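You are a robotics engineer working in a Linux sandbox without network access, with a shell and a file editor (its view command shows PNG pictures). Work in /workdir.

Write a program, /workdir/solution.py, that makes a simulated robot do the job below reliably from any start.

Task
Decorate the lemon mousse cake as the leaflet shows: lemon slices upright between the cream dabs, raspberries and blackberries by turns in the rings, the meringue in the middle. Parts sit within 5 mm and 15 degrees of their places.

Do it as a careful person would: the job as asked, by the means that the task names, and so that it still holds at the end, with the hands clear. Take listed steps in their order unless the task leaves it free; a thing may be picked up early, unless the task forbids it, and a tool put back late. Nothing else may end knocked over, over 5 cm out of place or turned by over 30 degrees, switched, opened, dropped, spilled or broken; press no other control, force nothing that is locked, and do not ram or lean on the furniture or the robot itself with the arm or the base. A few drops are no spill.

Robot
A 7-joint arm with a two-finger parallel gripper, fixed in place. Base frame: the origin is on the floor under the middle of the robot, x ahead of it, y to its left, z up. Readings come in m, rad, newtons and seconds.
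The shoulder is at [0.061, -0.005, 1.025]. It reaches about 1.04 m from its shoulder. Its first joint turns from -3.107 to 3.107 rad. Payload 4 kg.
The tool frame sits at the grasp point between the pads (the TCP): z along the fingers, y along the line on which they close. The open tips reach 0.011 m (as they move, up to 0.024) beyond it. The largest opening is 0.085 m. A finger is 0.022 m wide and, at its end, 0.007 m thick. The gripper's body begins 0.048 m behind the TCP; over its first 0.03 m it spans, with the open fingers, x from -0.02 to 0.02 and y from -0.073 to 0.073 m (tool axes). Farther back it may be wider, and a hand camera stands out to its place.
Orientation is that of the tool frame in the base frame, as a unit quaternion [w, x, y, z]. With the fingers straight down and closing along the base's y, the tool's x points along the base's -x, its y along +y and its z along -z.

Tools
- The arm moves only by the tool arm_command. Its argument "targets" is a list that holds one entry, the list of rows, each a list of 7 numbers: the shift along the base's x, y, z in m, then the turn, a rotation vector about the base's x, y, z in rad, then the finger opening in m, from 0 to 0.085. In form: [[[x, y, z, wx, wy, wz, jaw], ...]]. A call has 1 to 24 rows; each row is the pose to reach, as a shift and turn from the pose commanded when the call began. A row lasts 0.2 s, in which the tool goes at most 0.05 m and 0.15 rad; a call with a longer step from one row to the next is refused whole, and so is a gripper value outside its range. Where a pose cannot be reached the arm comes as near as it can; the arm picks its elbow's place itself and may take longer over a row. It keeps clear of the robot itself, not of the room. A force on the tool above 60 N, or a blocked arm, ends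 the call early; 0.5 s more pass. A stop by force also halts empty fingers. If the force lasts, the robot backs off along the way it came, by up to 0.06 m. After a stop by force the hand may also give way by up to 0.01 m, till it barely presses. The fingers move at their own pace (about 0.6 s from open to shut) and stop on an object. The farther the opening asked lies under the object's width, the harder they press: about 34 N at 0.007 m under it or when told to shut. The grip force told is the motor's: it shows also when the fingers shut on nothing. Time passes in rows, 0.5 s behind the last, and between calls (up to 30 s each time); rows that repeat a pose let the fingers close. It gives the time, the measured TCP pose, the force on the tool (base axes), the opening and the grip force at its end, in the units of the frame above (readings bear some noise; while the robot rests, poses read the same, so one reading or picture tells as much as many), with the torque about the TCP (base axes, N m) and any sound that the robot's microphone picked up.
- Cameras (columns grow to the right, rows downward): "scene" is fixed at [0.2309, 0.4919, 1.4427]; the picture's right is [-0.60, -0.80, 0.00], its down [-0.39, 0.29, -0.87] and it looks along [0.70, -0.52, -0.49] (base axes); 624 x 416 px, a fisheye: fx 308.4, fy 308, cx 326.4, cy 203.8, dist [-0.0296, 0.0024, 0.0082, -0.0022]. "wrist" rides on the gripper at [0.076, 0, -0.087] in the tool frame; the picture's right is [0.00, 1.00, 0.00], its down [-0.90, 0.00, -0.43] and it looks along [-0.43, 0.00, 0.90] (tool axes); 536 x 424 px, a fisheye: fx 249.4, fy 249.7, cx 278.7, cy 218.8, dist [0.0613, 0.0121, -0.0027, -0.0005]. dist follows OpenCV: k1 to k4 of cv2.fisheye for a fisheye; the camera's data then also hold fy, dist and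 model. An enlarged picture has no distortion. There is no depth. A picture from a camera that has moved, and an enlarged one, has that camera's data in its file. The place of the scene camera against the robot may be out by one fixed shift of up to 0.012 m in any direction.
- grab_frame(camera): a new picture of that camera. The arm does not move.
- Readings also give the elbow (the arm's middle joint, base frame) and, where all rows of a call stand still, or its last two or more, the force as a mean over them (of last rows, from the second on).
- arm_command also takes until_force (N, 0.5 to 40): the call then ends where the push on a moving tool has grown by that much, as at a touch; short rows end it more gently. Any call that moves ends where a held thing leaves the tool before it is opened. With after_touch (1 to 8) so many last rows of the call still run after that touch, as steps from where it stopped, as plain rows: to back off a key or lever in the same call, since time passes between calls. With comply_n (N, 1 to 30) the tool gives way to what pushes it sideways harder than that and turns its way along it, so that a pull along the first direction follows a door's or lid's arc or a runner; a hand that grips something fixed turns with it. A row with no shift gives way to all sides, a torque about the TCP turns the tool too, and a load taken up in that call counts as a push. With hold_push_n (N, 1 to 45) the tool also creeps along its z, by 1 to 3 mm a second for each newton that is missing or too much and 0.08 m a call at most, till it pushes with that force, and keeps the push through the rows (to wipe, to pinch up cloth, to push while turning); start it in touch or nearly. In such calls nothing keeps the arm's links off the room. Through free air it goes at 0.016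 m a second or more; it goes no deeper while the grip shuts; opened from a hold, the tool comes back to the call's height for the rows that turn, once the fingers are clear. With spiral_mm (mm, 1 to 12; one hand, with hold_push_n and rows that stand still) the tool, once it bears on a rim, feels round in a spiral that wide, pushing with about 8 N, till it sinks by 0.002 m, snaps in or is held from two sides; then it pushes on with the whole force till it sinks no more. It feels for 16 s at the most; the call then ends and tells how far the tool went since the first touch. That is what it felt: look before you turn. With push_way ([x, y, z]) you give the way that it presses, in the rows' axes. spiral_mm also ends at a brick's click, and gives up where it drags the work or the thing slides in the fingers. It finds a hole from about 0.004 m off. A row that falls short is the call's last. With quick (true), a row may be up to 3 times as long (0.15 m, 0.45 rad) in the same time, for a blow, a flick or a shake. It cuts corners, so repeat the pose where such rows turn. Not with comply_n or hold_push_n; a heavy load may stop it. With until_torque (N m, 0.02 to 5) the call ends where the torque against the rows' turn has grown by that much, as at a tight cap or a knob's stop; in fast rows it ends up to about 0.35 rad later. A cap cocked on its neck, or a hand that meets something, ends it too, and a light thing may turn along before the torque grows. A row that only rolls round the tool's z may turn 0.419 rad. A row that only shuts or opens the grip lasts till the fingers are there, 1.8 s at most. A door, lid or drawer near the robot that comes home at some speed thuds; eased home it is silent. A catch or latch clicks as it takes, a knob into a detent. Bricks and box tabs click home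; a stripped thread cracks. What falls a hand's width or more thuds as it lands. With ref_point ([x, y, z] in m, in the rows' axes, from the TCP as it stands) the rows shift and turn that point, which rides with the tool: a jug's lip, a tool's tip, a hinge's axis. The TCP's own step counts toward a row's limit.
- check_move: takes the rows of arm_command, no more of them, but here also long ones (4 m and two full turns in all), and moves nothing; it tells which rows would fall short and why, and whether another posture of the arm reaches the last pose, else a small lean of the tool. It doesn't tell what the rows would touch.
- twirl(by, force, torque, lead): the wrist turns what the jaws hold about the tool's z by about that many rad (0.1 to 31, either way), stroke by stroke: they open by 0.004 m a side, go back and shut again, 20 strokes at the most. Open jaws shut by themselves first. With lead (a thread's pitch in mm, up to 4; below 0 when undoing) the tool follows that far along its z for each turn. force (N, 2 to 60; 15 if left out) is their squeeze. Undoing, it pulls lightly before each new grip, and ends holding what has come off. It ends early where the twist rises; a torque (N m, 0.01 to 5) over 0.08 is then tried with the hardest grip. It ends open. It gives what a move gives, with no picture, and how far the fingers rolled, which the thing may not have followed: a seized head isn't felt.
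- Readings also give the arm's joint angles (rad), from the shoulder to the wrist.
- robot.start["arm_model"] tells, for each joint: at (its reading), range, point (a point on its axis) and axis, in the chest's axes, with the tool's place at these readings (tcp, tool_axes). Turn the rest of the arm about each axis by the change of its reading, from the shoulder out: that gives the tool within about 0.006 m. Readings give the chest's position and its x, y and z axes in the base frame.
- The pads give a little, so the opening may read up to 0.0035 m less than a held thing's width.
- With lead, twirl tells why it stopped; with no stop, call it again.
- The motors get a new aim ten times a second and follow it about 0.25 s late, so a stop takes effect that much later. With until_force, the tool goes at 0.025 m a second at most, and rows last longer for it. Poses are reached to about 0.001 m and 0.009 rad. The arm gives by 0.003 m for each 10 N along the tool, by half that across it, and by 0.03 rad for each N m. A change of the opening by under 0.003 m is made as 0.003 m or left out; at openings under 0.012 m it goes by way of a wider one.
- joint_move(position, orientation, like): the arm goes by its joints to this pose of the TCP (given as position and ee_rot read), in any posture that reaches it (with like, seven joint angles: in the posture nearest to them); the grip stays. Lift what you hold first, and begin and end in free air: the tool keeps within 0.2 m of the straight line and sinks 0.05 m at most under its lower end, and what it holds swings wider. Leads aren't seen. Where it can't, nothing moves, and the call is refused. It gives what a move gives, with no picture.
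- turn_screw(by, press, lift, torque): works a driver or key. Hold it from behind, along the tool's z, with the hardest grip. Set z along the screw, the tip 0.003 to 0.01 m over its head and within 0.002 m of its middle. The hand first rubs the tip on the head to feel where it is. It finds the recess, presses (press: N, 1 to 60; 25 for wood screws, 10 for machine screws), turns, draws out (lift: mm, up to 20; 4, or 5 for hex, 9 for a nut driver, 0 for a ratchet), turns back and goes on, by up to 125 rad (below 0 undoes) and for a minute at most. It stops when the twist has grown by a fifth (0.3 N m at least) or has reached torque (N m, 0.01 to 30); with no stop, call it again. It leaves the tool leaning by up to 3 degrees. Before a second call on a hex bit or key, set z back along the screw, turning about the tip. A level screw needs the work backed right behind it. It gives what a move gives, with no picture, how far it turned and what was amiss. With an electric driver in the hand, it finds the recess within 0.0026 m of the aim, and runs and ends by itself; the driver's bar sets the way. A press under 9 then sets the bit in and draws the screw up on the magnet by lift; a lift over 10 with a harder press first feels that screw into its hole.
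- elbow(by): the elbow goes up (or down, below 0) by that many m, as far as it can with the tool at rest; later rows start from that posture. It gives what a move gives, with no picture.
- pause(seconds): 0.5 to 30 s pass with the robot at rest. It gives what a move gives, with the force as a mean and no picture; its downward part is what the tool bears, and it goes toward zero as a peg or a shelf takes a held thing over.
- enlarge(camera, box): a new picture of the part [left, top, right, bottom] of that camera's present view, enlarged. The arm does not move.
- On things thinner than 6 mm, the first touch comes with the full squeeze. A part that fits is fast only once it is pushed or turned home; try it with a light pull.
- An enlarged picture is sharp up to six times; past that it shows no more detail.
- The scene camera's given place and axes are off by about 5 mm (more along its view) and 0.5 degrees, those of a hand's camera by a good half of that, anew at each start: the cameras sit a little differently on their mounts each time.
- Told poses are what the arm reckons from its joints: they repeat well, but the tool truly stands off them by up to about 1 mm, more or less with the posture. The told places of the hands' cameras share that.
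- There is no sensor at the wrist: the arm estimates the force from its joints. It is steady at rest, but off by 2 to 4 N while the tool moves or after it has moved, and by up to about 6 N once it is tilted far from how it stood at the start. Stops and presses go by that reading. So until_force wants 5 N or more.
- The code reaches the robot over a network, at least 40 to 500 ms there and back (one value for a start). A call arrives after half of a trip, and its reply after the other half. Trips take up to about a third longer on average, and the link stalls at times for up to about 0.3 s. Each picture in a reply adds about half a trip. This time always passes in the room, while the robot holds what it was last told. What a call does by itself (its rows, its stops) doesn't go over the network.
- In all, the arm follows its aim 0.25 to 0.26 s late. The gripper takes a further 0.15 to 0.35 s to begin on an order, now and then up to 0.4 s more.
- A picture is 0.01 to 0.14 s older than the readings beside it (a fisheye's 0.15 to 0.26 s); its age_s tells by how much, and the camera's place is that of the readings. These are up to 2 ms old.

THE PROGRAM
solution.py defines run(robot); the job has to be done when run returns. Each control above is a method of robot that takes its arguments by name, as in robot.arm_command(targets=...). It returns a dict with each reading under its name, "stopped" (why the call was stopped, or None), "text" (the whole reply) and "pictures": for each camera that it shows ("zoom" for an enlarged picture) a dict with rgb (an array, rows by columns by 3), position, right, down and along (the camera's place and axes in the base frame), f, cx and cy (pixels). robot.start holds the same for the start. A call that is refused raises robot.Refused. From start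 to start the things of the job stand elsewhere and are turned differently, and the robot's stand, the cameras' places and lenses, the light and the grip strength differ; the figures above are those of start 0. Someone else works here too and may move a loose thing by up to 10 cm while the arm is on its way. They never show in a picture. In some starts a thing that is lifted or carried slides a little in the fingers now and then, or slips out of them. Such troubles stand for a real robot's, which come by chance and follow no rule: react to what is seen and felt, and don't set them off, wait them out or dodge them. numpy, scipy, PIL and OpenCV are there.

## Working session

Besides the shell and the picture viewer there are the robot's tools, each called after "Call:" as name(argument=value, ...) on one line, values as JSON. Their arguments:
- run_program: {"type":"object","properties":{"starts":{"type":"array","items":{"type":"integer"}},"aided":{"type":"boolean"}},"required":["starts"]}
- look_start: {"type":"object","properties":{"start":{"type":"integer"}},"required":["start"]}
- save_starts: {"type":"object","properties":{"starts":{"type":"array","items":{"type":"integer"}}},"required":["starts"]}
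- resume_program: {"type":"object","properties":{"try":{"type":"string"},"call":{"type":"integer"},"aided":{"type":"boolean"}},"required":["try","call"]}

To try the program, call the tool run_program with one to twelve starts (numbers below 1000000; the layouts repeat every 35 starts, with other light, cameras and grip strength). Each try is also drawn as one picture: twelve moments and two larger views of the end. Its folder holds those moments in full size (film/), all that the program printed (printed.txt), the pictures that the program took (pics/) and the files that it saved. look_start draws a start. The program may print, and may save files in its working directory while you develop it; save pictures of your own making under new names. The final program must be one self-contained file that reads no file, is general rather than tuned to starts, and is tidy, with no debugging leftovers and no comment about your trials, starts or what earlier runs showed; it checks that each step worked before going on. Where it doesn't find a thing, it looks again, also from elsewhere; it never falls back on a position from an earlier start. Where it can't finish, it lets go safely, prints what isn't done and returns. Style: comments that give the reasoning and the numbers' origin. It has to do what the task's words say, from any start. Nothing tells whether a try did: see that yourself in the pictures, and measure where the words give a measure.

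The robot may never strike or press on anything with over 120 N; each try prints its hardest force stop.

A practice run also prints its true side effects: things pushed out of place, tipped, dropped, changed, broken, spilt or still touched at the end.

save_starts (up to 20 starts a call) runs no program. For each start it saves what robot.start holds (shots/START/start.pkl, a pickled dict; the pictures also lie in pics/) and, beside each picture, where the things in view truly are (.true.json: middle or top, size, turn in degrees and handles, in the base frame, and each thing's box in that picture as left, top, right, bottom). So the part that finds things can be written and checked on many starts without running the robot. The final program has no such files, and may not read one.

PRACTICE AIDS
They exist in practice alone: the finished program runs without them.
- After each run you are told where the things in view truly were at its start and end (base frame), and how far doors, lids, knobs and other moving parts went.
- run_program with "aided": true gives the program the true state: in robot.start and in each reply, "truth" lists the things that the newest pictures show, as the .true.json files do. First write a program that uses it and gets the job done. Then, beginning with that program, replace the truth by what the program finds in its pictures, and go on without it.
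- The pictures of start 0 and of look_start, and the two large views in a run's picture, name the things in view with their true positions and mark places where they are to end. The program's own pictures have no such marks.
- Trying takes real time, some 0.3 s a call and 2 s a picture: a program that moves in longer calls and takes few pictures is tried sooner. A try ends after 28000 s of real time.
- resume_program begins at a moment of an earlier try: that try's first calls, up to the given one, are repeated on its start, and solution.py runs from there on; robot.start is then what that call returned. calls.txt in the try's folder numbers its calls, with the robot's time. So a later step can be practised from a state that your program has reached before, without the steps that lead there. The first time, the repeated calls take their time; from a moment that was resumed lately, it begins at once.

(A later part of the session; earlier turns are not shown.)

View /workdir/dev/a.png

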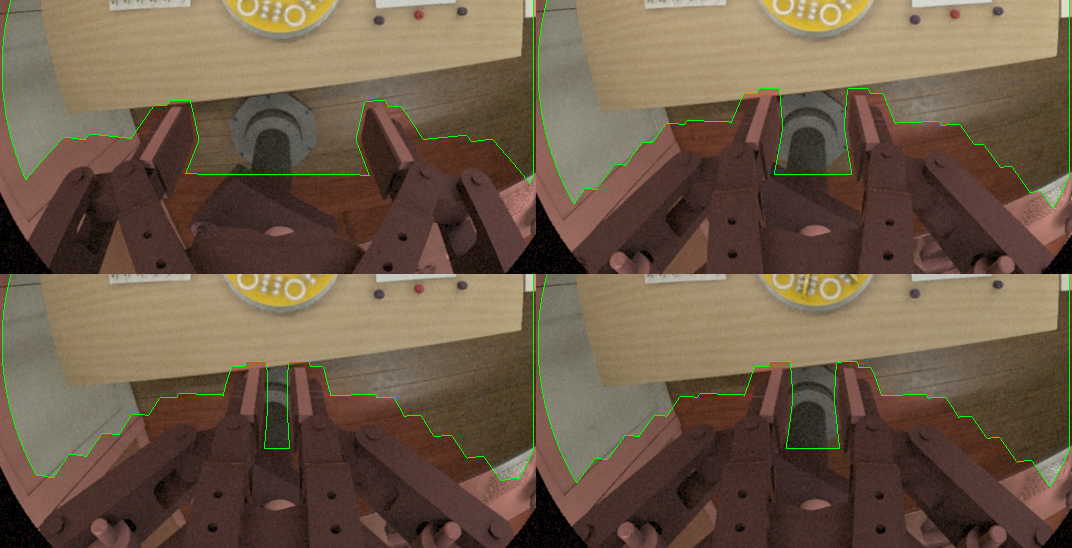

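```bash
cd /workdir/dev && ls && wc -l src/*.py && cat build.sh && cat src/10_base.py src/20_arm.py
```

```text
_core.py
a.png
b.png
base.py
berries.pkl
brief.py
build.sh
collect.py
ed.py
harness.py
lib.py
m.py
m_scene.png
m_wrist.png
mont.py
mounts.pkl
qbase.py
score.py
slides.py
src
src_018
t1.py
t2.py
t_cake.py
t_chg.py
t_cmd.py
t_f.py
t_f2.py
t_face.py
t_find.py
t_h.py
t_hand.py
t_insp.py
t_insp2.py
t_insp3.py
t_insp4.py
t_insp5.py
t_leaf.py
t_m.py
t_mer.py
t_mer2.py
t_p.py
t_plan.py
t_prof.py
t_s.py
t_side.py
t_side2.py
t_t.py
t_tip.py
t_x.py
tab.py
x_drop.py
x_drop2.py
x_touch.py
   90 src/10_base.py
  201 src/20_arm.py
  126 src/30_view.py
   64 src/40_edges.py
  137 src/50_cake.py
  242 src/60_parts.py
  171 src/65_faces.py
  339 src/70_table.py
  179 src/80_plan.py
  414 src/90_job.py
 1963 total
#!/bin/bash
# build.sh extra... : concatenates the sources, the extra files and the harness into solution.py
cd /workdir/dev; cat src/*.py "$@" harness.py > ../solution.py; python -c "import ast;ast.parse(open('/workdir/solution.py').read())"
from contextlib import suppress
from dataclasses import dataclass
from functools import cached_property, lru_cache
from itertools import product

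import cv2
import numpy as np
from scipy import ndimage
from scipy.spatial.transform import Rotation

UP = np.array([0.0, 0.0, 1.0])


class Trouble(Exception):
    """A step did not go as planned; the job looks again and tries anew."""


def cheapest(options):
    """Of (cost, thing) pairs the cheapest."""
    return min(options, key=lambda option: option[0], default=(np.inf, None))


def unit(v):
    return v / np.linalg.norm(v, axis=-1, keepdims=True)


def wrap(angle):
    return (angle + np.pi) % (2 * np.pi) - np.pi


def level(angle):
    """The level unit vector(s) with this heading."""
    return np.stack([np.cos(angle), np.sin(angle), np.zeros_like(angle, float)], -1)


def heading(v):
    return np.arctan2(v[..., 1], v[..., 0])


def gap(a, b):
    """The distance of two points as seen from above."""
    return np.linalg.norm((a - b)[..., :2], axis=-1)


def angle_between(a, b):
    return np.arccos(np.clip(a @ b, -1, 1))


def turn(rotvec):
    return Rotation.from_rotvec(rotvec).as_matrix()


def rotvec(matrix):
    return Rotation.from_matrix(matrix).as_rotvec()


def around(count):
    return np.arange(count) * 2 * np.pi / count


def tool_axes(psi, pitch=0.0):
    """Fingers down, camera towards heading psi; pitch swings the tips towards the camera."""
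    ahead = level(psi)
    x = np.cos(pitch) * ahead + np.sin(pitch) * UP
    z = np.sin(pitch) * ahead - np.cos(pitch) * UP
    return np.column_stack([x, np.cross(z, x), z])


@dataclass
class Pose:
    p: np.ndarray
    R: np.ndarray

    def __call__(self, points):
        return points @ self.R.T + self.p

    def __mul__(self, other):
        return Pose(self(other.p), self.R @ other.R)

    def inverse(self):
        return Pose(-self.R.T @ self.p, self.R.T)

    def shifted(self, by):
        return Pose(self.p + by, self.R)

    def nudged(self, step):
        """Shifted by step[:3] and turned about its own origin by step[3:]."""
        return Pose(self.p + step[:3], turn(step[3:]) @ self.R)


# ------------------------------------------------------------------ hand and arm

OPEN = 0.085


def tip_depth(opening):
    """How far the tips reach beyond the TCP: 11 mm open, 24 mm shut, on a 57.5 mm link's arc."""
    return np.sqrt(0.0575 ** 2 - (opening / 2 - 0.0057) ** 2) - 0.033


def box_points(low, high, spacing):
    """Points all over the faces of a box."""
    ticks = [np.linspace(a, b, 2 + int(abs(b - a) / spacing)) for a, b in zip(low, high)]
    grid = np.stack(np.meshgrid(*ticks), -1).reshape(-1, 3)
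    return grid[(np.isclose(grid, low) | np.isclose(grid, high)).any(1)]


def finger_boxes(opening):
    """The fingers as boxes (low corner, high corner, point spacing) in the tool frame.

    They follow the robot's description and the hand camera's picture.
    """
    tip, half = tip_depth(opening), opening / 2
    sizes = [(0.011, half + 0.0075, tip - 0.038, tip, 0.005),  # the pad and what backs it
             (0.011, half + 0.014, tip - 0.038, tip - 0.005, 0.007),
             (0.015, half + 0.031, tip - 0.066, tip - 0.033, 0.011)]
    # The outer link, some 14 mm thick, runs from the finger to a crank that turns as it shuts.
    crank = 0.575 - np.arcsin((half - 0.0057) / 0.0575)
    for y, z in np.linspace([half + 0.0257, tip - 0.051],
                            [0.0306 + 0.0317 * np.cos(crank), 0.0317 * np.sin(crank) - 0.0835], 5):
        sizes.append((0.021, y + 0.008, z - 0.016, z + 0.008, 0.014))
    boxes = [((-x, half, low), (x, outer, high), spacing) for x, outer, low, high, spacing in sizes]
    return boxes + [(np.multiply(low, [1, -1, 1]), np.multiply(high, [1, -1, 1]), spacing)
                    for low, high, spacing in boxes]


# The rest of the hand is given about 5 mm more than it has.
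BULK = [((-0.023, -0.045, -0.100), (0.023, 0.045, -0.045), 0.015),   # knuckles
        ((-0.033, -0.040, -0.100), (0.033, 0.040, -0.070), 0.020),   # palm
        ((-0.047, -0.047, -0.330), (0.047, 0.047, -0.090), 0.030),   # body, wrist
        ((-0.058, -0.021, -0.129), (-0.033, 0.021, -0.081), 0.020),  # plug
        ((0.058, -0.022, -0.122), (0.103, 0.022, -0.076), 0.015),    # camera
        ((0.035, -0.049, -0.179), (0.082, 0.049, -0.136), 0.020)]    # its mount


@lru_cache
def hand_points(*openings):
    """Points all over the hand, with the fingers at each of these openings."""
    return np.vstack([box_points(*box) for box in sum(map(finger_boxes, openings), BULK)])


class Arm:
    """Moves the tool and knows where the arm reaches."""

    def __init__(self, robot):
        self.robot = robot
        self.read(robot.start)
        self.aim, self.opening = self.pose, min(self.width, OPEN)
        model = robot.start["arm_model"]
        joints = np.array(model["point"])
        self.shoulder = joints[1] + robot.start["chest position"]
        self.upper_arm = np.linalg.norm(joints[3] - joints[1])
        self.forearm = np.linalg.norm(joints[5] - joints[3])
        self.hand = np.linalg.norm(model["tcp"] - joints[5])
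        # 8 mm short of the stretched arm leaves the elbow bent by 0.3 rad.
        self.reach = self.upper_arm + self.forearm - 0.008

    def read(self, reply):
        w, x, y, z = reply["ee_rot"]
        self.pose = Pose(np.array(reply["position"], float),
                         Rotation.from_quat([x, y, z, w]).as_matrix())
        self.width, self.squeeze = reply["grip_width"], reply["grip_force"]
        self.push = reply.get("mean force", reply["contact_force"])[2]
        self.angles = reply["joint angles"]

    def wrist(self, pose):
        """The wrist's place as seen from the shoulder."""
        return pose.p - self.hand * pose.R[:, 2] - self.shoulder

    def joints(self, pose):
        """Elbow bend and the three wrist angles, with the elbow straight above the arm's line."""
        a, b, wrist = self.upper_arm, self.forearm, self.wrist(pose)
        elbow = np.arccos(np.clip((wrist @ wrist - a * a - b * b) / (2 * a * b), -1, 1))
        slope = (np.arctan2(np.hypot(*wrist[:2]), wrist[2]) + elbow
                 - np.arctan2(b * np.sin(elbow), a + b * np.cos(elbow)))
        out = level(heading(wrist))
        forearm = np.sin(slope) * out + np.cos(slope) * UP
        x, y, z = pose.R.T
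        hinge = unit(np.cross(forearm, z) + 1e-9)
        return (elbow, angle_between(hinge, np.cross(UP, out)), angle_between(forearm, z),
                np.arctan2(x @ hinge, -y @ hinge))

    def strain(self, pose):
        """0 for an easy posture, growing towards the joints' ends, infinite if out of reach.

        The bounds keep 0.15 to 0.35 rad from the ends in arm_model and from the straight wrist.
        """
        if np.linalg.norm(self.wrist(pose)) > self.reach:
            return np.inf
        elbow, twist, bend, roll = self.joints(pose)
        if elbow > 2.35 or twist > 1.6 or not 0.35 < bend < 1.88 or abs(roll) > 2.7:
            return np.inf
        return (max(0, 0.6 - elbow) + max(0, 0.7 - bend) + max(0, bend - 1.65)
                + max(0, abs(roll) - 2.0) + 0.05 * abs(roll))

    def lean_and_heading(self, pose, roll):
        """Splits a tool's turn into a lean and a heading, unwound as the last joint is."""
        across = np.cross(-UP, pose.R[:, 2])
        lean = across * angle_between(-UP, pose.R[:, 2]) / max(np.linalg.norm(across), 1e-9)
        near = heading(self.wrist(pose)) + roll
        return np.r_[lean, near + wrap(heading(turn(-lean) @ pose.R[:, 0]) - near)]

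    def path(self, goal, height=None, step=0.04):
        """Poses one row apart up to goal: straight, or by way of that height of the TCP."""
        start = self.lean_and_heading(self.aim, self.angles[6])
        end = self.lean_and_heading(goal, self.joints(goal)[3])
        corners = [np.r_[self.aim.p, start], np.r_[goal.p, end]]
        if height is not None:
            corners[1:1] = [np.r_[c[:2], max(c[2], height), c[3:]] for c in corners]
        poses = []
        for a, b in zip(corners, corners[1:]):
            rows = max(np.linalg.norm((b - a)[:3]) / step, np.linalg.norm((b - a)[3:]) / 0.12)
            for c in np.linspace(a, b, int(np.ceil(rows)) + 1)[1:]:
                poses.append(self.drawn_in(Pose(c[:3], turn(c[3:6]) @ tool_axes(c[6]))))
        return poses[:-1] + [goal]

    def drawn_in(self, pose):
        """The pose, drawn level towards the shoulder as far as the arm's length demands."""
        wrist = self.wrist(pose)
        excess = np.hypot(*wrist[:2]) - np.sqrt(max(self.reach ** 2 - wrist[2] ** 2, 0))
        return pose.shifted(-max(excess, 0) * level(heading(wrist)))

    def command(self, poses, **options):
        """One call. Its rows count from the pose last commanded, which self.aim keeps track of."""
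        rows = [[*(pose.p - self.aim.p), *rotvec(pose.R @ self.aim.R.T), self.opening]
                for pose in poses]
        try:
            reply = self.robot.arm_command(targets=[np.array(rows).tolist()], **options)
        except self.robot.Refused as refusal:
            raise Trouble(f"a move was refused: {refusal}")
        self.read(reply)
        miss = np.r_[self.pose.p - poses[-1].p, rotvec(self.pose.R @ poses[-1].R.T)]
        if reply["stopped"] or np.linalg.norm(miss[:3]) > 0.005 or np.linalg.norm(miss[3:]) > 0.05:
            self.aim = self.pose
            raise Trouble(f"a move ended early: {reply['stopped'] or 'out of reach'}")
        # The arm stops some 0.3 mm off at random; only what persists is worth correcting.
        self.aim = poses[-1].nudged(0.25 * miss)

    def follow(self, poses, opening=None):
        """Runs through the poses and lets the arm settle for two rows at the last."""
        if opening is not None:
            self.opening = opening
        for first in range(0, len(poses), 22):
            batch = poses[first:first + 22]
            self.command(batch + batch[-1:] * 2)

    def move(self, goal, step=0.04, opening=None):
        self.follow(self.path(goal, step=step), opening)

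    def lower(self, goal):
        """A short move among things, which ends at a touch. 8 N is twice the force's error."""
        self.command(self.path(goal, step=0.015) + [goal] * 2, until_force=8)

    def untangle(self):
        """Near the base the shoulder may turn round backwards, and its joint soon meets its end.

        Then the arm rises and changes to the posture that the reach above is reckoned for.
        Tells whether it has moved.
        """
        way = heading(self.wrist(self.pose))
        if self.angles[1] > 0 or abs(wrap(self.angles[0] - way)) < 1.5:
            return False
        height = max(self.shoulder[2] + 0.05, self.aim.p[2])
        with suppress(Trouble):  # at a joint's end it still rises, if not quite straight
            self.move(Pose(np.r_[self.aim.p[:2], height], self.aim.R))
        goal = Pose(0.53 * level(way) + height * UP, tool_axes(way))
        elbow, _, bend, roll = self.joints(goal)
        x, y, z, w = Rotation.from_matrix(goal.R).as_quat().tolist()
        if self.pose.p[2] > self.shoulder[2] - 0.05:  # joint_move may sink by 0.05 m
            with suppress(self.robot.Refused):
                self.read(self.robot.joint_move(
                    position=goal.p.tolist(), orientation=[w, x, y, z],
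                    like=[float(angle) for angle in (way, 0.4, 0, elbow, 0, bend, roll)]))
                self.aim = self.pose
        say('UNTANGLE', np.array(self.angles))  #DBG
        return True

    def jaws(self, opening):
        self.opening = opening
        self.command([self.aim])

    def squeezes(self, count):
        """Fresh readings of the grip force: up to 0.2 N if empty, else good to about 0.35 N."""
        for _ in range(count):
            self.read(self.robot.pause(seconds=0.5))
            yield self.squeeze

    def feels_something(self):
        return self.squeeze > 0.35 or any(squeeze > 0.35 for squeeze in self.squeezes(8))
```

```bash
cd /workdir/dev && cat src/30_view.py src/40_edges.py src/50_cake.py
```

```text
# ------------------------------------------------------------------ pictures

class View:
    """One picture of the hand camera, with the geometry to measure in it."""

    def __init__(self, picture, camera, opening):
        self.rgb = np.asarray(picture["rgb"], np.float32)
        self.camera, self.opening = camera, opening
        self.told = Pose(np.array(picture["position"], float), Rotation.from_matrix(
            np.column_stack([picture[k] for k in ("right", "down", "along")])).as_matrix())
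        self.focal = np.array([picture["f"], picture.get("fy", picture["f"])], float)
        self.centre = np.array([picture["cx"], picture["cy"]]) - 0.5  # told from the corner
        self.size = np.array(self.rgb.shape[1::-1])
        self.bend = None
        if picture.get("model") == "fisheye":
            theta = np.linspace(0, 1.6, 801)
            self.bend = theta, theta * np.polyval([*picture["dist"][::-1], 1], theta ** 2)

    @property
    def tool(self):
        return self.told * self.camera.told_mount.inverse()

    @property
    def eye(self):
        return self.tool * self.camera.mount

    def project(self, points):
        v = self.eye.inverse()(points)
        if self.bend is None:
            return v[..., :2] / np.maximum(v[..., 2:], 1e-3) * self.focal + self.centre
        off = np.maximum(np.linalg.norm(v[..., :2], axis=-1, keepdims=True), 1e-9)
        radius = np.interp(np.arctan2(off, v[..., 2:]), *self.bend)
        return v[..., :2] / off * radius * self.focal + self.centre

    def rays(self, pixels):
        v = (pixels - self.centre) / self.focal
        radius = np.maximum(np.linalg.norm(v, axis=-1, keepdims=True), 1e-9)
        theta = np.arctan(radius) if self.bend is None else np.interp(radius, *self.bend[::-1])
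        return np.concatenate([v / radius * np.sin(theta), np.cos(theta)], -1) @ self.eye.R.T

    def on_level(self, pixels, z):
        """Where the pixels' rays come down to height z."""
        rays = self.rays(pixels)
        return self.eye.p + rays * (z - self.eye.p[2]) / np.minimum(rays[..., 2:], -1e-3)

    def scale(self, point):
        """Pixels for each metre at that point."""
        step = 0.001 * self.eye.R[:, 0]
        return np.linalg.norm(self.project(point + step) - self.project(point)) / 0.001

    @staticmethod
    def sample(image, pixels):
        """The image's values at these pixels, 0 outside it."""
        grid = np.asarray(pixels, np.float32)
        rows = grid.reshape(-1, *grid.shape[-2:]) if grid.ndim > 1 else grid.reshape(1, 1, 2)
        values = cv2.remap(image, rows, None, cv2.INTER_LINEAR)
        return values.reshape(grid.shape[:-1] + image.shape[2:])

    @cached_property
    def free(self):
        """1 where the picture shows the room: not the hand, not the fisheye's black corners."""
        mask = np.ones(self.rgb.shape[:2], np.uint8)
        for box in finger_boxes(self.opening) + BULK[:2]:
            pixels = self.project(self.tool(box_points(*box)))
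            cv2.fillConvexPoly(mask, cv2.convexHull(np.int32(pixels.round())), 0)
        if self.bend is not None:
            v, u = np.indices(mask.shape)
            mask[np.hypot(u - self.centre[0], v - self.centre[1]) > 1.12 * self.focal[0]] = 0
        return cv2.erode(mask, np.ones((5, 5)), borderValue=0).astype(np.float32)

    def shows(self, points):
        return self.sample(self.free, self.project(points)) > 0.99

    @cached_property
    def log(self):
        """Logarithms of red, green and blue: their differences hardly change with the light."""
        return np.log(cv2.GaussianBlur(self.rgb, (0, 0), 0.7) / self.camera.white + 8)

    @cached_property
    def yellow(self):
        """About 0.8 on glaze and rind, 0.3 on wood, 0.1 on cream, 0 on white things."""
        return 1 - np.exp(np.minimum(self.log[..., 2] - self.log[..., 1], 0))

    @cached_property
    def warm(self):
        """Red over blue: about 0.5 on wood and on the meringue, 0 on white things."""
        return self.log[..., 0] - self.log[..., 2]

    @cached_property
    def purple(self):
        """Lack of green: 0.4 and more on both kinds of berry, about 0 or less on all else."""
        return (self.log[..., 0] + self.log[..., 2]) / 2 - self.log[..., 1]


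class Camera:
    """The hand camera. Its true mount differs from the told one and is measured at the start."""

    def __init__(self, robot, arm):
        self.robot, self.arm = robot, arm
        self.readings = []
        self.white = np.ones(3, np.float32)
        self.lens = self.view(robot.start["pictures"]["wrist"])
        self.mount = self.told_mount

    def view(self, picture):
        view = View(picture, self, self.arm.width)
        # The tool's pose is read with more noise than the camera's, so their relation is averaged.
        self.readings.append(self.arm.pose.inverse() * view.told)
        self.told_mount = Pose(np.mean([m.p for m in self.readings], 0), Rotation.from_matrix(
            np.array([m.R for m in self.readings])).mean().as_matrix())
        return view

    def frame(self):
        return self.view(self.robot.grab_frame(camera="wrist")["pictures"]["wrist"])

    def zoom(self, point, radius):
        """An enlarged picture of what lies within radius of the point."""
        lens = self.lens
        lens.told = self.arm.pose * self.told_mount
        pixels = lens.project(point + radius * np.vstack([lens.eye.R.T[:2], -lens.eye.R.T[:2]]))
        half = min(np.ptp(pixels, axis=0).max(), lens.size.min()) / 2
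        middle = np.clip(lens.project(point), half, lens.size - half)
        box = [int(v) for v in (*(middle - half), *(middle + half))]
        return self.view(self.robot.enlarge(camera="wrist", box=box)["pictures"]["zoom"])


# ------------------------------------------------------------------ fitting outlines

def hull_outline(view, points, spacing):
    """Points along the outline of a convex body in this view, and their outward normals."""
    order = cv2.convexHull(np.float32(view.project(points)), returnPoints=False)[:, 0]
    corners = points[np.r_[order, order[0]]]
    pixels = view.project(corners)
    run = np.r_[0, np.cumsum(np.linalg.norm(np.diff(pixels, axis=0), axis=1))]
    step = spacing * view.scale(points.mean(0))
    at = np.arange(step / 2, run[-1], step)
    side = np.searchsorted(run, at) - 1
    along = corners[side + 1] - corners[side]
    outline = corners[side] + along * ((at - run[side]) / np.diff(run)[side])[:, None]
    normals = unit(np.cross(along, outline - view.eye.p))
    outward = np.sign(np.sum(normals * (outline - points.mean(0)), 1))
    return outline, normals * outward[:, None]


def tube_outline(view, middle, radius, thickness, count, side):
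    """The outer (side 1) or inner (side -1) outline of a level ring of round section."""
    spokes = level(around(count))
    line = middle + radius * spokes
    normals = side * unit(np.cross(line - view.eye.p, np.cross(UP, spokes)))
    return line + thickness * normals, normals


def find_edges(view, image, points, normals, reach):
    """Along each normal: how far off the image falls most steeply, and by how much.

    In an image of several channels a change of any sign counts.
    """
    pixel = 1 / view.scale(points.mean(0))
    reach = max(reach, 2 * pixel)
    step = max(pixel / 2, reach / 16)
    blur = max(1.2 * pixel, reach / 8) / step
    count = int(reach / step + 2 * blur)
    offsets = np.arange(-count, count + 1) * step
    pixels = view.project(points[:, None] + offsets[:, None] * normals[:, None])
    slope = ndimage.gaussian_filter1d(view.sample(image, pixels), blur, 1, 1, mode="nearest")
    slope = -slope if image.ndim == 2 else np.linalg.norm(slope, axis=2)
    # Of two like edges the nearer one wins.
    best = np.argmax((slope * (1 - 0.4 * (offsets / offsets[-1]) ** 2))[:, 1:-1], 1) + 1
    before, peak, after = (slope[np.arange(len(best)), best + k] for k in (-1, 0, 1))
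    shift = np.clip((before - after) / np.minimum(2 * (before - 2 * peak + after), -1e-9), -1, 1)
    return offsets[best] + step * shift, peak * blur * np.sqrt(2 * np.pi)


def lever_rows(points, normals, origin):
    """How far each point goes along its normal for a shift and a turn about origin."""
    return np.hstack([normals, np.cross(points - origin, normals)])


def robust_step(rows, offsets, weights, noise, freedom):
    """Least squares that lose interest in offsets far beyond noise.

    freedom is how far each unknown is expected to be off; 0 holds it fixed.
    """
    scaled, step = rows * freedom, np.zeros(rows.shape[1])
    for width in (8, 4, 2, 1, 1, 1):
        w = weights / (1 + ((offsets - scaled @ step) / (width * noise)) ** 2) ** 2 / noise ** 2
        step = np.linalg.solve(scaled.T * w @ scaled + np.eye(len(step)), scaled.T * w @ offsets)
    return step * freedom


# ------------------------------------------------------------------ the cake

# The cake's frame has its origin in the middle of the glaze and its x along a slice's slot.
# The sizes were measured in hand-camera pictures from several sides.
CAKE_RADIUS, CAKE_HEIGHT, PLATE_RADIUS = 0.100, 0.078, 0.1165
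RING_ORBIT, RING_RADIUS, CENTRE_RING_RADIUS, CREAM_RADIUS = 0.076, 0.0144, 0.0204, 0.0033
SLOT_ORBIT, DAB_HEIGHT = 0.067, 0.010
RINGS = ([(np.zeros(3), CENTRE_RING_RADIUS)]
         + [(RING_ORBIT * level(a + np.pi / 6), RING_RADIUS) for a in around(6)])


def cake_edges(view, cake, reach):
    """The glaze's edges at the rim and the cream rings: points, normals, offsets, weights."""
    parts = [tube_outline(view, cake(-0.0013 * UP), CAKE_RADIUS, 0, 120, 1)]
    for middle, radius in RINGS:
        for side in (1, -1):
            points, normals = tube_outline(view, cake(middle + 0.0027 * UP), radius,
                                           CREAM_RADIUS, 36, side)
            parts.append((points, -normals))
    points, normals = map(np.vstack, zip(*parts))
    shown = view.shows(points)
    if shown.sum() < 60:
        raise Trouble("the cake is not in view")
    points, normals = points[shown], normals[shown]
    offsets, fall = find_edges(view, view.yellow, points, normals, reach)
    return points, normals, offsets, 1.0 * (fall > 0.15)


def fit_cake(view, cake, reaches=(0.006, 0.004, 0.002, 0.002), rise=0.0):
    """The cake's pose near this guess, or None. Its height may change by about rise."""
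    noise = 0.0003 + 0.3 / view.scale(cake.p)
    try:
        for reach in reaches:
            points, normals, offsets, weights = cake_edges(view, cake, reach)
            cake = cake.nudged(robust_step(lever_rows(points, normals, cake.p), offsets, weights,
                                           noise, np.array([0.01, 0.01, rise, 0, 0, 0.1])))
        _, _, offsets, weights = cake_edges(view, cake, 0.003)
    except Trouble:
        return None
    # Glare and the parts on the cake hide up to half of the edges; a wrong pose meets a fifth.
    fit_cake.quality = np.mean(weights * (np.abs(offsets) < 2 * noise))
    return cake if fit_cake.quality > 0.4 else None


def circle_through(points):
    """Middle and radius of the circle on which most of these points lie."""
    def circle(some):
        x, y, c = np.linalg.lstsq(np.c_[2 * some, np.ones(len(some))], np.sum(some ** 2, 1))[0]
        return np.array([x, y]), np.sqrt(max(c + x * x + y * y, 1e-9))

    def near(middle, radius):
        return np.abs(np.linalg.norm(points - middle, axis=1) - radius) < 0.012 * np.ptp(points)

    points, random = points - (mean := points.mean(0)), np.random.default_rng(0)
    on = max((near(*circle(random.choice(points, 3))) for _ in range(150)), key=np.sum)
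    middle, radius = circle(points[on])
    return middle + mean, radius


def find_cake(view):
    """A big yellow disc with the pattern of cream rings; its size tells how far down it is."""
    for threshold in (0.55, 0.65, 0.45):
        mask = np.uint8((view.yellow > threshold) * view.free)
        contours = cv2.findContours(mask, cv2.RETR_EXTERNAL, cv2.CHAIN_APPROX_NONE)[0]
        for contour in sorted((c for c in contours if len(c) > 150), key=len, reverse=True)[:3]:
            rim = view.on_level(contour[:, 0], view.eye.p[2] - 1) - view.eye.p
            middle, radius = circle_through(rim[:, :2])
            top = view.eye.p + np.r_[middle, -1] * CAKE_RADIUS / radius
            if not 0.12 < view.eye.p[2] - top[2] < 0.6:
                continue
            spokes = level(around(24))
            cream = np.vstack([m + r * spokes + 0.004 * UP for m, r in RINGS[1:]])
            glaze = np.vstack([m + 0.4 * r * spokes for m, r in RINGS[1:]])

            def contrast(cake):
                return (view.sample(view.yellow, view.project(cake(glaze))).sum()
                        - view.sample(view.yellow, view.project(cake(cream))).sum())

            guess = max((Pose(top, turn(yaw * UP)) for yaw in around(40) / 6), key=contrast)
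            cake = fit_cake(view, guess, rise=0.01)
            if cake is not None:
                return cake
    return None


def fingertip_edges(view, reach):
    """The outlines of the two pads: 22 mm wide, 7 mm thick, their corners rounded by 5 mm."""
    tip, arc = tip_depth(view.opening), np.linspace(0, np.pi / 2, 7)
    corner = np.c_[0.006 + 0.005 * np.cos(arc), tip - 0.005 + 0.005 * np.sin(arc)]
    face = np.vstack([corner, [0.011, tip - 0.037]])
    face = np.vstack([face, face * [-1, 1]])
    parts = []
    for side in (1, -1):
        pad = np.vstack([np.insert(face, 1, side * (view.opening / 2 + y), 1)
                         for y in (0.0002, 0.0072)])
        points, normals = hull_outline(view, view.tool(pad), 0.001)
        # Only towards the gap and the tip is there no finger behind the pad.
        clear = ((side * normals @ view.tool.R[:, 1] < 0.3)
                 & (view.tool.inverse()(points)[:, 2] > tip - 0.022))
        parts.append((points[clear], normals[clear]))
    points, normals = map(np.vstack, zip(*parts))
    offsets, change = find_edges(view, view.log, points, normals, reach)
    return points, normals, offsets, 1.0 * (change > 0.2)


def calibrate(camera, cake, cake_views, finger_view):
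    """Fits the camera's mount and the cake together, and returns the cake.

    The cake, seen from several sides, tells how the camera is turned. The fingertips tell
    where it sits, to a quarter of a millimetre. The mount is told to about 3 mm and 0.3 degrees.
    """
    freedom = np.array([0.01, 0.01, 0.01, 0, 0, 0.1] + [0.004] * 3 + [0.006] * 3)
    stages = [(reach, cake_views) for reach in (0.008, 0.005, 0.003, 0.002)]
    stages += [(reach, cake_views + [finger_view]) for reach in (0.002, 0.002, 0.0015)]
    for reach, views in stages:
        rows, offsets, weights = [], [], []
        for view in views:
            on_hand = view is finger_view
            points, normals, offset, weight = (fingertip_edges(view, reach) if on_hand
                                               else cake_edges(view, cake, reach))
            by_eye = -lever_rows(points, normals, view.eye.p)
            rows.append(np.hstack([lever_rows(points, normals, cake.p) * (not on_hand),
                                   by_eye[:, :3] @ view.tool.R, by_eye[:, 3:] @ view.tool.R]))
            offsets.append(offset)
            # The pads' edges are some ten times truer than those of piped cream.
            weights.append(weight * (100 if on_hand else 1))
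        step = robust_step(np.vstack(rows), np.concatenate(offsets), np.concatenate(weights),
                           0.0004, freedom)
        cake, camera.mount = cake.nudged(step[:6]), camera.mount.nudged(step[6:])
    # The top of the cream rings is as good as white, which gives the colour cast.
    tops = cake(np.vstack([m + r * level(around(24)) + 0.006 * UP for m, r in RINGS]))
    cream = np.median(np.vstack([view.sample(view.rgb, view.project(tops))[view.shows(tops)]
                                 for view in cake_views]), 0)
    camera.white = cream / cream.mean()
    return cake
```

```bash
cd /workdir/dev && cat src/60_parts.py src/65_faces.py
```

```text
# ------------------------------------------------------------------ the parts

def turned_body(*profile):
    """Points on a round body from (height, radius) pairs in mm."""
    return np.vstack([r * level(around(24)) + h * UP for h, r in profile]) / 1000


def half_disc(length, thickness, height):
    arc = np.linspace(0, np.pi, 25)
    return np.vstack([np.c_[length / 2 * np.cos(arc), np.full(25, y), height * np.sin(arc)]
                      for y in (-thickness / 2, thickness / 2)])


DROPS = (0.0015, 0.0025, 0.0035)  # heights to let go from: the arm's own errors reach 1 mm


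@dataclass(eq=False)
class Grip:
    """A way to close the fingers on a part. The openings follow from its width there."""
    width: float
    waist: float  # the height on the part's axis at which the pads bear
    bites: tuple  # how far the tips may reach past that point, best first
    presses: tuple  # how far under the width to ask for, in turn, until the part is felt
    alongs: tuple = (0, 0.003, -0.003)  # how far from the pads' middle the point may lie
    turns: tuple = ((0, 0, 0),)  # turns of the part that bring the closing line to y
    drops: tuple = DROPS
    cost: float = 0.0

    @property
    def wide(self):
        """To go round the part: it is measured to 2 mm, and the arm strays by 1 mm."""
        return self.width + 0.011

    @property
    def free(self):
        """To let go: the fingers stop up to 1 mm off, and the pads spring back."""
        return self.width + (0.0065 if self.width > 0.01 else 0.009)

    @property
    def near(self):
        """Just clear of it. Changes under 3 mm and openings under 12 mm are not made as asked."""
        return max(self.width + 0.003, 0.016)


@dataclass(eq=False)
class Kind:
    """A kind of part. Its frame has the origin in the middle of its foot and z upwards."""
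    name: str
    body: np.ndarray  # points whose hull is its outline
    grips: tuple

    @property
    def middle(self):
        return 0.45 * self.body[:, 2].max() * UP


def mm(*lengths):
    return tuple(length / 1000 for length in lengths)


# The shapes were measured in hand-camera pictures from several sides. The pads bear on the
# widest part of the round things, and on a slice above the rack's pockets and the cream.
BERRY = turned_body((30, 8.3), (80, 9), (200, 9.6), (350, 9.8), (500, 9.6), (650, 9), (800, 7.7),
                    (920, 5.4), (990, 3.7))  # heights in thousandths of the whole
GENTLY = mm(0.1, 0.2, 0.3, 0.3, 0.4, 0.4, 0.5, 0.5, 0.6, 0.6)  # 1 mm under gives 20 N
FIRMLY = mm(0.4, 0.6, 0.7, 0.8, 0.9, 1.0, 1.2, 1.4)
RASPBERRY = Kind("raspberry", BERRY * [1, 1, 0.021], (Grip(0.0196, 0.008, mm(3, 2, 1), GENTLY),))
BLACKBERRY = Kind("blackberry", BERRY * [1, 1, 0.025], (Grip(0.0196, 0.009, mm(3, 2, 1), GENTLY),))
MERINGUE = Kind("meringue", turned_body((0, 14.2), (3, 15.1), (9, 15.2), (20, 10.3), (32, 0.6)),
                (Grip(0.0302, 0.008, mm(1.5, 0.5), FIRMLY),))
QUARTER = np.pi / 2
SLICE = Kind("lemon slice", half_disc(0.050, 0.005, 0.025), (
    Grip(0.005, 0.019, mm(5, 3), mm(0.4, 0.4, 0.6, 0.8, 0.8)),  # by its faces
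    # One that lies flat is taken by its two ends with the pads' corners, and tipped upright.
    # The pads then reach 12 mm and more below its foot, so it has to fall that far.
    Grip(0.050, 0.0005, mm(4, 2, 1), FIRMLY, mm(0, 6, -6, 9.6, -9.6), ((0, 0, QUARTER),),
         DROPS + mm(7, 10, 12, 14, 16), cost=0.5),
    # If its ends cannot be got at, it is first moved elsewhere by its foot and its top.
    Grip(0.025, 0.0125, mm(4, 2, 1), FIRMLY, mm(0, 6, -6),
         ((QUARTER, 0, 0), (-QUARTER, 0, 0)), cost=0.5)))


@dataclass(eq=False)
class Part:
    kind: Kind
    pose: Pose
    grip: Grip = None  # if it is held

    @property
    def middle(self):
        return self.pose(self.kind.middle)

    @property
    def axis(self):
        return self.pose.R[:, 2]

    @property
    def tilt(self):
        return angle_between(self.axis, UP)

    @property
    def upright(self):
        return self.tilt < 0.01

    @property
    def points(self):
        return self.pose(self.kind.body)

    def moved(self, by):
        return Part(self.kind, by * self.pose)


# The parts as they are to stand, in the cake's frame and in the order of the leaflet's steps.
PLACES = ([Part(MERINGUE, Pose(np.zeros(3), np.eye(3)))]
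          + [Part(SLICE, Pose(SLOT_ORBIT * level(way), turn(way * UP))) for way in around(6)]
          + [Part(RASPBERRY, Pose(middle, np.eye(3))) for middle, _ in RINGS[1::2]]
          + [Part(BLACKBERRY, Pose(middle, np.eye(3))) for middle, _ in RINGS[2::2]])


def apart(a, b):
    return np.linalg.norm(a.middle - b.middle)


def sits(part, goal):
    """Whether the part is within the task's 5 mm and 15 degrees, less the errors of measuring."""
    askew = abs(part.pose.R[:, 0] @ goal.pose.R[:, 1]) if part.kind is SLICE else 0
    return part.kind is goal.kind and part.upright and apart(part, goal) < 0.0038 and askew < 0.2


def colour_mask(view, kind):
    """The pixels that have this kind's colour."""
    if kind is SLICE:
        return view.yellow > 0.38
    if kind is MERINGUE:
        return (view.warm > 0.18) & (view.purple < 0.05) & (view.yellow < 0.5)
    red = (view.purple > 0.18) & (view.warm > 0.6)
    if kind is RASPBERRY:
        return red
    # A blackberry's shaded side is hardly purple, so being dark counts too.
    green = view.log[..., 1]
    dark = np.clip(np.median(green[view.free > 0]) - green, 0, 1.6)
    return (view.purple + 0.05 * dark > 0.11) & ~ndimage.binary_dilation(red, iterations=3)


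def blobs(view, mask, near, bridge, least, speck=0.0012):
    """The mask's patches as arrays of pixels. Sizes are in m, as they show at the point near."""
    scale = view.scale(near)
    mask = np.uint8(mask * view.free)
    speck = max(1, int(speck * scale))
    mask = cv2.morphologyEx(mask, cv2.MORPH_OPEN, np.ones((speck, speck)))
    joined = cv2.distanceTransform(1 - mask, cv2.DIST_L2, 3) <= bridge / 2 * scale
    count, labels = cv2.connectedComponents(np.uint8(joined))
    v, u = np.nonzero(mask)
    patches = (np.c_[u, v][labels[v, u] == k] for k in range(1, count))
    return [patch for patch in patches if len(patch) > (least * scale) ** 2]


def tangent_planes(view, pixels):
    """Planes through the camera that touch a patch all round, as rows of normal and distance.

    Where the hand or the picture's border cuts the patch there is no plane.
    """
    corners = cv2.convexHull(pixels.astype(np.int32))[:, 0]
    rays = view.rays(corners)
    middle = unit(rays.mean(0))
    right = unit(np.cross(view.eye.R[:, 1], middle))
    ways = level(around(32)) @ np.array([right, np.cross(middle, right), middle])
    reach = rays / (rays @ middle)[:, None] @ ways.T
    normals = unit(ways - reach.max(0)[:, None] * middle)
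    whole = view.sample(cv2.erode(view.free, np.ones((5, 5))), corners[reach.argmax(0)]) > 0.99
    return np.c_[normals, normals @ view.eye.p][whole]


def patch_planes(view, part):
    """The tangent planes of the patch of the part's colour that lies where the part is thought."""
    mask, speck = colour_mask(view, part.kind), 0.0012
    if part.kind is MERINGUE:
        # Glare on the glaze has its colour too, but lies beyond a seam of shadow; and where
        # cream and glaze blur into each other, there are thin lines of it.
        size = int(0.005 * view.scale(part.middle)) | 1
        seam = cv2.morphologyEx(view.log[..., 0].copy(), cv2.MORPH_BLACKHAT, np.ones((size, size)))
        mask, speck = mask & (seam < 0.14), 0.004
    # A highlight may cut a slice's rind in two, some 10 mm apart; the next slice is 26 mm off.
    patches = blobs(view, mask, part.middle, 0.015 if part.kind is SLICE else 0.002, 0.008, speck)
    expected = view.project(part.middle)
    patch = min(patches, key=lambda p: np.linalg.norm(p.mean(0) - expected), default=None)
    if patch is None or np.linalg.norm(patch.mean(0) - expected) > 0.025 * view.scale(part.middle):
        raise Trouble(f"the {part.kind.name} is not where it was")
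    return tangent_planes(view, patch)


def edge_planes(view, part, reach):
    """Tangent planes from the changes of colour near the part's expected outline."""
    points, normals = hull_outline(view, part.points, 0.002)
    # Brightness counts little, or the part's shadow would be taken for the part.
    colour = np.dstack([view.warm, view.yellow, 0.25 * view.log[..., 1]])
    offsets, change = find_edges(view, colour, points, normals, reach)
    planes = np.c_[normals, np.sum(points * normals, 1) + offsets]
    return planes[view.shows(points) & (change > 0.05)]


def plane_offsets(planes, part):
    """For each plane: the part's point nearest to it, and how far outside that it lies."""
    points = part.points
    touching = points[np.argmax(points @ planes[:, :3].T, 0)]
    return touching, planes[:, 3] - np.sum(touching * planes[:, :3], 1)


def fit_planes(planes, part, shift, twist):
    """The part moved into the planes, and the typical misfit. shift and twist are its freedom."""
    for _ in range(5):
        touching, offsets = plane_offsets(planes, part)
        # The last unknown is by how much the patches are too big or too small all round.
        rows = np.c_[lever_rows(touching, planes[:, :3], part.pose.p), np.ones(len(planes))]
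        step = robust_step(rows, offsets, 1.0, 0.0006, np.r_[shift, twist, 0.0001])
        part = Part(part.kind, part.pose.nudged(step[:6]))
    offsets = plane_offsets(planes, part)[1] - step[6]
    return part, np.sqrt(np.mean(np.minimum(offsets ** 2, 0.002 ** 2)))


def tilted(tilt, way):
    """A part's axes when it is tipped by tilt about its x, which points towards heading way."""
    return turn(way * UP) @ turn(tilt * level(0.0))


@lru_cache
def attitudes(kind):
    """A berry may have any lean. A meringue that does not stand lies on its cone."""
    tilts = range(110, 151, 10) if kind is MERINGUE else range(0, 121, 10)
    return np.array([tilted(np.radians(tilt), way) for tilt in tilts for way in around(36)])


def search_planes(planes, kind):
    """The pose, of all that the part may have, that fits the planes best, and its misfit."""
    normals, axes = planes[:, :3], attitudes(kind)
    rest = planes[:, 3] - np.array([(normals @ R @ kind.body.T).max(1) for R in axes])
    places = rest @ np.linalg.pinv(normals).T
    misfit = np.abs(rest - places @ normals.T).mean(1)
    return min((fit_planes(planes, Part(kind, Pose(places[k], axes[k])), [0.01] * 3, [0.2] * 3)
                for k in np.argsort(misfit)[:40:4]), key=lambda fit: fit[1])


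# ------------------------------------------------------------------ a slice's face

# On the glaze a slice is yellow on yellow, but its face has pale lines: five segments of flesh
# are parted by spokes 2 mm wide and bounded by pith from 21 to 23.5 mm off the foot's middle.
SEGMENT, SPOKE, PITH = np.pi / 5, 0.002, (0.02125, 0.02375)
FACE_MIDDLE = 0.011 * UP


@lru_cache
def face_borders():
    """Points on the borders of the pale lines, and the normals that point into these lines."""
    def ray(angle):
        return np.array([np.cos(angle), 0, np.sin(angle)])

    pairs = [(r * ray(a) - SPOKE / 2 * ray(a + side), ray(a + side))
             for a in SEGMENT * np.arange(1, 5) for side in (np.pi / 2, -np.pi / 2)
             for r in np.arange(0.007, 0.020, 0.002)]
    pairs += [(r * ray(a), side * ray(a)) for r, side in zip(PITH, (1, -1))
              for a in SEGMENT * (np.arange(5)[:, None] + [0.2, 0.4, 0.6, 0.8]).ravel()]
    return tuple(map(np.array, zip(*pairs)))


def shown_face(view, part):
    """The borders on the face that is turned to the camera, and which of them show."""
    facing = unit(view.eye.p - part.middle) @ part.pose.R[:, 1]
    points, inward = face_borders()
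    points = part.pose(points + [0, np.copysign(0.0025, facing), 0])
    # At under 15 degrees the lines run into one another.
    return points, inward @ part.pose.R.T, view.shows(points) & (abs(facing) > 0.26)


def face_likeness(view, part):
    """The correlation of picture and pattern, leaving out the foot, which is often hidden."""
    points, inward, shown = shown_face(view, part)
    upper = shown & (face_borders()[0][:, 2] > 0.008)
    pale, yellow = (view.sample(view.yellow, view.project(points + by * inward))[upper]
                    for by in (0.001, -0.001))
    contrast = yellow - pale
    return contrast.sum() / np.sqrt(np.sum(contrast ** 2 + 0.05 ** 2) * max(len(contrast), 60) + 1e-9)


def face_edges(view, part, reach):
    """The borders as the picture has them: points, normals, offsets, weights."""
    points, inward, shown = shown_face(view, part)
    normals = unit(np.cross(np.cross(inward, part.pose.R[:, 1]), points - view.eye.p))
    normals *= np.sign(np.sum(normals * inward, 1))[:, None]
    offsets, fall = find_edges(view, view.yellow, points, normals, reach)
    return points, normals, offsets, 1.0 * shown * (fall > 0.08)


def fit_face(views, part, shift=(0.003,) * 3, twist=(0.1,) * 3):
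    """The slice moved onto its lines, and how many points on their borders it meets."""
    for reach in (0.0015, 0.001, 0.001, 0.0007):
        points, normals, offsets, weights = map(np.concatenate, zip(
            *(face_edges(view, part, reach) for view in views)))
        step = robust_step(lever_rows(points, normals, part.pose.p), offsets, weights, 0.0002,
                           np.r_[shift, twist])
        part = Part(SLICE, part.pose.nudged(step))
    edges = [face_edges(view, part, 0.0007) for view in views]
    return part, sum(weights @ np.exp(-(offsets / 0.00025) ** 2) for *_, offsets, weights in edges)


@lru_cache
def face_templates():
    """The lines as they look from all sides, 1 mm to a pixel, and the slice's axes for each.

    The axes are given in a frame whose z is the line of sight.
    """
    ticks = (np.arange(102) - 50.5) * 0.0005
    grid = np.stack(np.meshgrid(ticks, ticks), -1)
    flat = turn(np.pi / 2 * level(0.0))
    axes = np.array([turn(slant * level(way)) @ turn(spin * UP) @ flat
                     for slant, ways in ((0, 1), (0.45, 4), (0.7, 6), (0.9, 9), (1.07, 12), (1.2, 14))
                     for way in around(ways) / 2 for spin in around(30)])
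    templates = []
    for R in axes:
        x, z = (grid @ np.linalg.inv(R[:2, ::2]).T + FACE_MIDDLE[::2]).T.swapaxes(1, 2)
        r, off = np.hypot(x, z), (np.arctan2(z, x) / SEGMENT + 0.5) % 1 - 0.5
        face = (r < PITH[1]) & (z > 0.003)
        pale = (r > PITH[0]) | (r * np.abs(off) * SEGMENT < SPOKE / 2)
        template = cv2.resize((pale - pale[face].mean()) * face, (51, 51), interpolation=cv2.INTER_AREA)
        templates.append(unit(cv2.GaussianBlur(template, (0, 0), 0.6).ravel()))
    return np.float32(templates), axes


def pale_lines(view, near):
    """How much less yellow each pixel is than what lies within 2 mm on both sides of it."""
    size = int(0.004 * view.scale(near)) | 1
    around_it = cv2.morphologyEx(view.yellow, cv2.MORPH_CLOSE,
                                 cv2.getStructuringElement(cv2.MORPH_ELLIPSE, (size, size)))
    return np.clip(around_it - view.yellow - 0.05, 0, 0.25) * view.free


def match_face(view, lines, near):
    """The slices that would best explain the pale lines within 15 mm of a point."""
    sight = unit(near - view.eye.p)
    right = unit(np.cross(view.eye.R[:, 1], sight))
    frame = Pose(near, np.column_stack([right, np.cross(sight, right), sight]))
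    ticks = np.arange(-40, 41) * 0.001
    grid = frame(np.stack(np.meshgrid(ticks, ticks, 0), -1)[:, :, 0])
    patch = view.sample(cv2.GaussianBlur(lines, (0, 0), 0.0005 * view.scale(near)), view.project(grid))
    templates, axes = face_templates()
    scores = np.lib.stride_tricks.sliding_window_view(patch, (51, 51)).reshape(31 * 31, -1) @ templates.T
    found = []
    for k in np.argsort(-scores.max(0))[:2]:
        middle = grid[25:-25, 25:-25].reshape(-1, 3)[scores[:, k].argmax()]
        # The picture does not tell whether the face slants away from the camera or towards it.
        for R in (axes[k], np.diag([1, 1, -1]) @ axes[k] @ np.diag([1, -1, 1])):
            R = frame.R @ R
            face = FACE_MIDDLE + [0, -np.copysign(0.0025, sight @ R[:, 1]), 0]
            found.append(Part(SLICE, Pose(middle - R @ face, R)))
    return found


def best_face(views, guesses, floor):
    """Of the guesses, each made in one view, the one that all views bear out best, or None."""
    fits = []
    for view, guess in guesses:
        first = fit_face([view], guess)[0].pose
        sight = unit(first.p - view.eye.p)
        # The pattern repeats from segment to segment, so the guess may be one of them off.
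        for by in (0, SEGMENT, -SEGMENT):
            pose = Pose(first.p, first.R @ turn([0, by, 0]))
            # One view tells the distance to 4 mm only; the others have the say in that.
            depth = max(np.arange(-6, 7) * 0.0013, key=lambda depth: -20 * abs(depth) + sum(
                face_likeness(other, Part(SLICE, pose.shifted(depth * sight))) for other in views))
            fits.append(fit_face(views, Part(SLICE, pose.shifted(depth * sight))))
    return cheapest((-met, part) for part, met in fits
                    if np.min(part.points[:, 2] - floor(part.points)) > -0.005)[1]


def find_slices(views, centre, radius, floor, expected=()):
    """All slices within radius of centre whose faces show; the expected ones are tried first.

    floor gives the height of what is under some points.
    """
    lines = [pale_lines(view, centre) for view in views]
    found = []

    def accept(guesses):
        part = best_face(views, guesses, floor)
        if part is None:
            return False
        met = [face_likeness(view, part) for view in views]
        say('   face', part.pose.p, round(np.degrees(part.tilt)), np.array(met), err(part))  #DBG
        if max(met) < 0.7 or any(apart(part, other) < 0.0045 for other in found):
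            return False
        found.append(part)
        for view, image in zip(views, lines):
            outline = cv2.convexHull(np.int32(view.project(part.points)))
            cv2.fillConvexPoly(image, outline, 0)
            cv2.polylines(image, [outline], True, 0, int(0.004 * view.scale(centre)))
        return True

    for part in expected:
        accept([(view, part) for view in views])
    rim = centre + radius * level(around(24))
    unsearched = [cv2.fillConvexPoly(np.zeros_like(view.free), np.int32(view.project(rim)), 1)
                  for view in views]
    for _ in range(10):
        peaks = [cv2.minMaxLoc(cv2.GaussianBlur(image, (0, 0), 0.006 * view.scale(centre)) * mask)
                 for view, image, mask in zip(views, lines, unsearched)]
        k = np.argmax([peak[1] for peak in peaks])
        view, density, pixel = views[k], peaks[k][1], peaks[k][3]
        if density < 0.015:  # a face gives 0.03 to 0.08
            break
        guesses = match_face(view, lines[k], view.on_level(np.array(pixel), centre[2]))
        if not accept([(view, guess) for guess in guesses]):
            cv2.circle(unsearched[k], pixel, int(0.015 * view.scale(centre)), 0, -1)
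    return found
```

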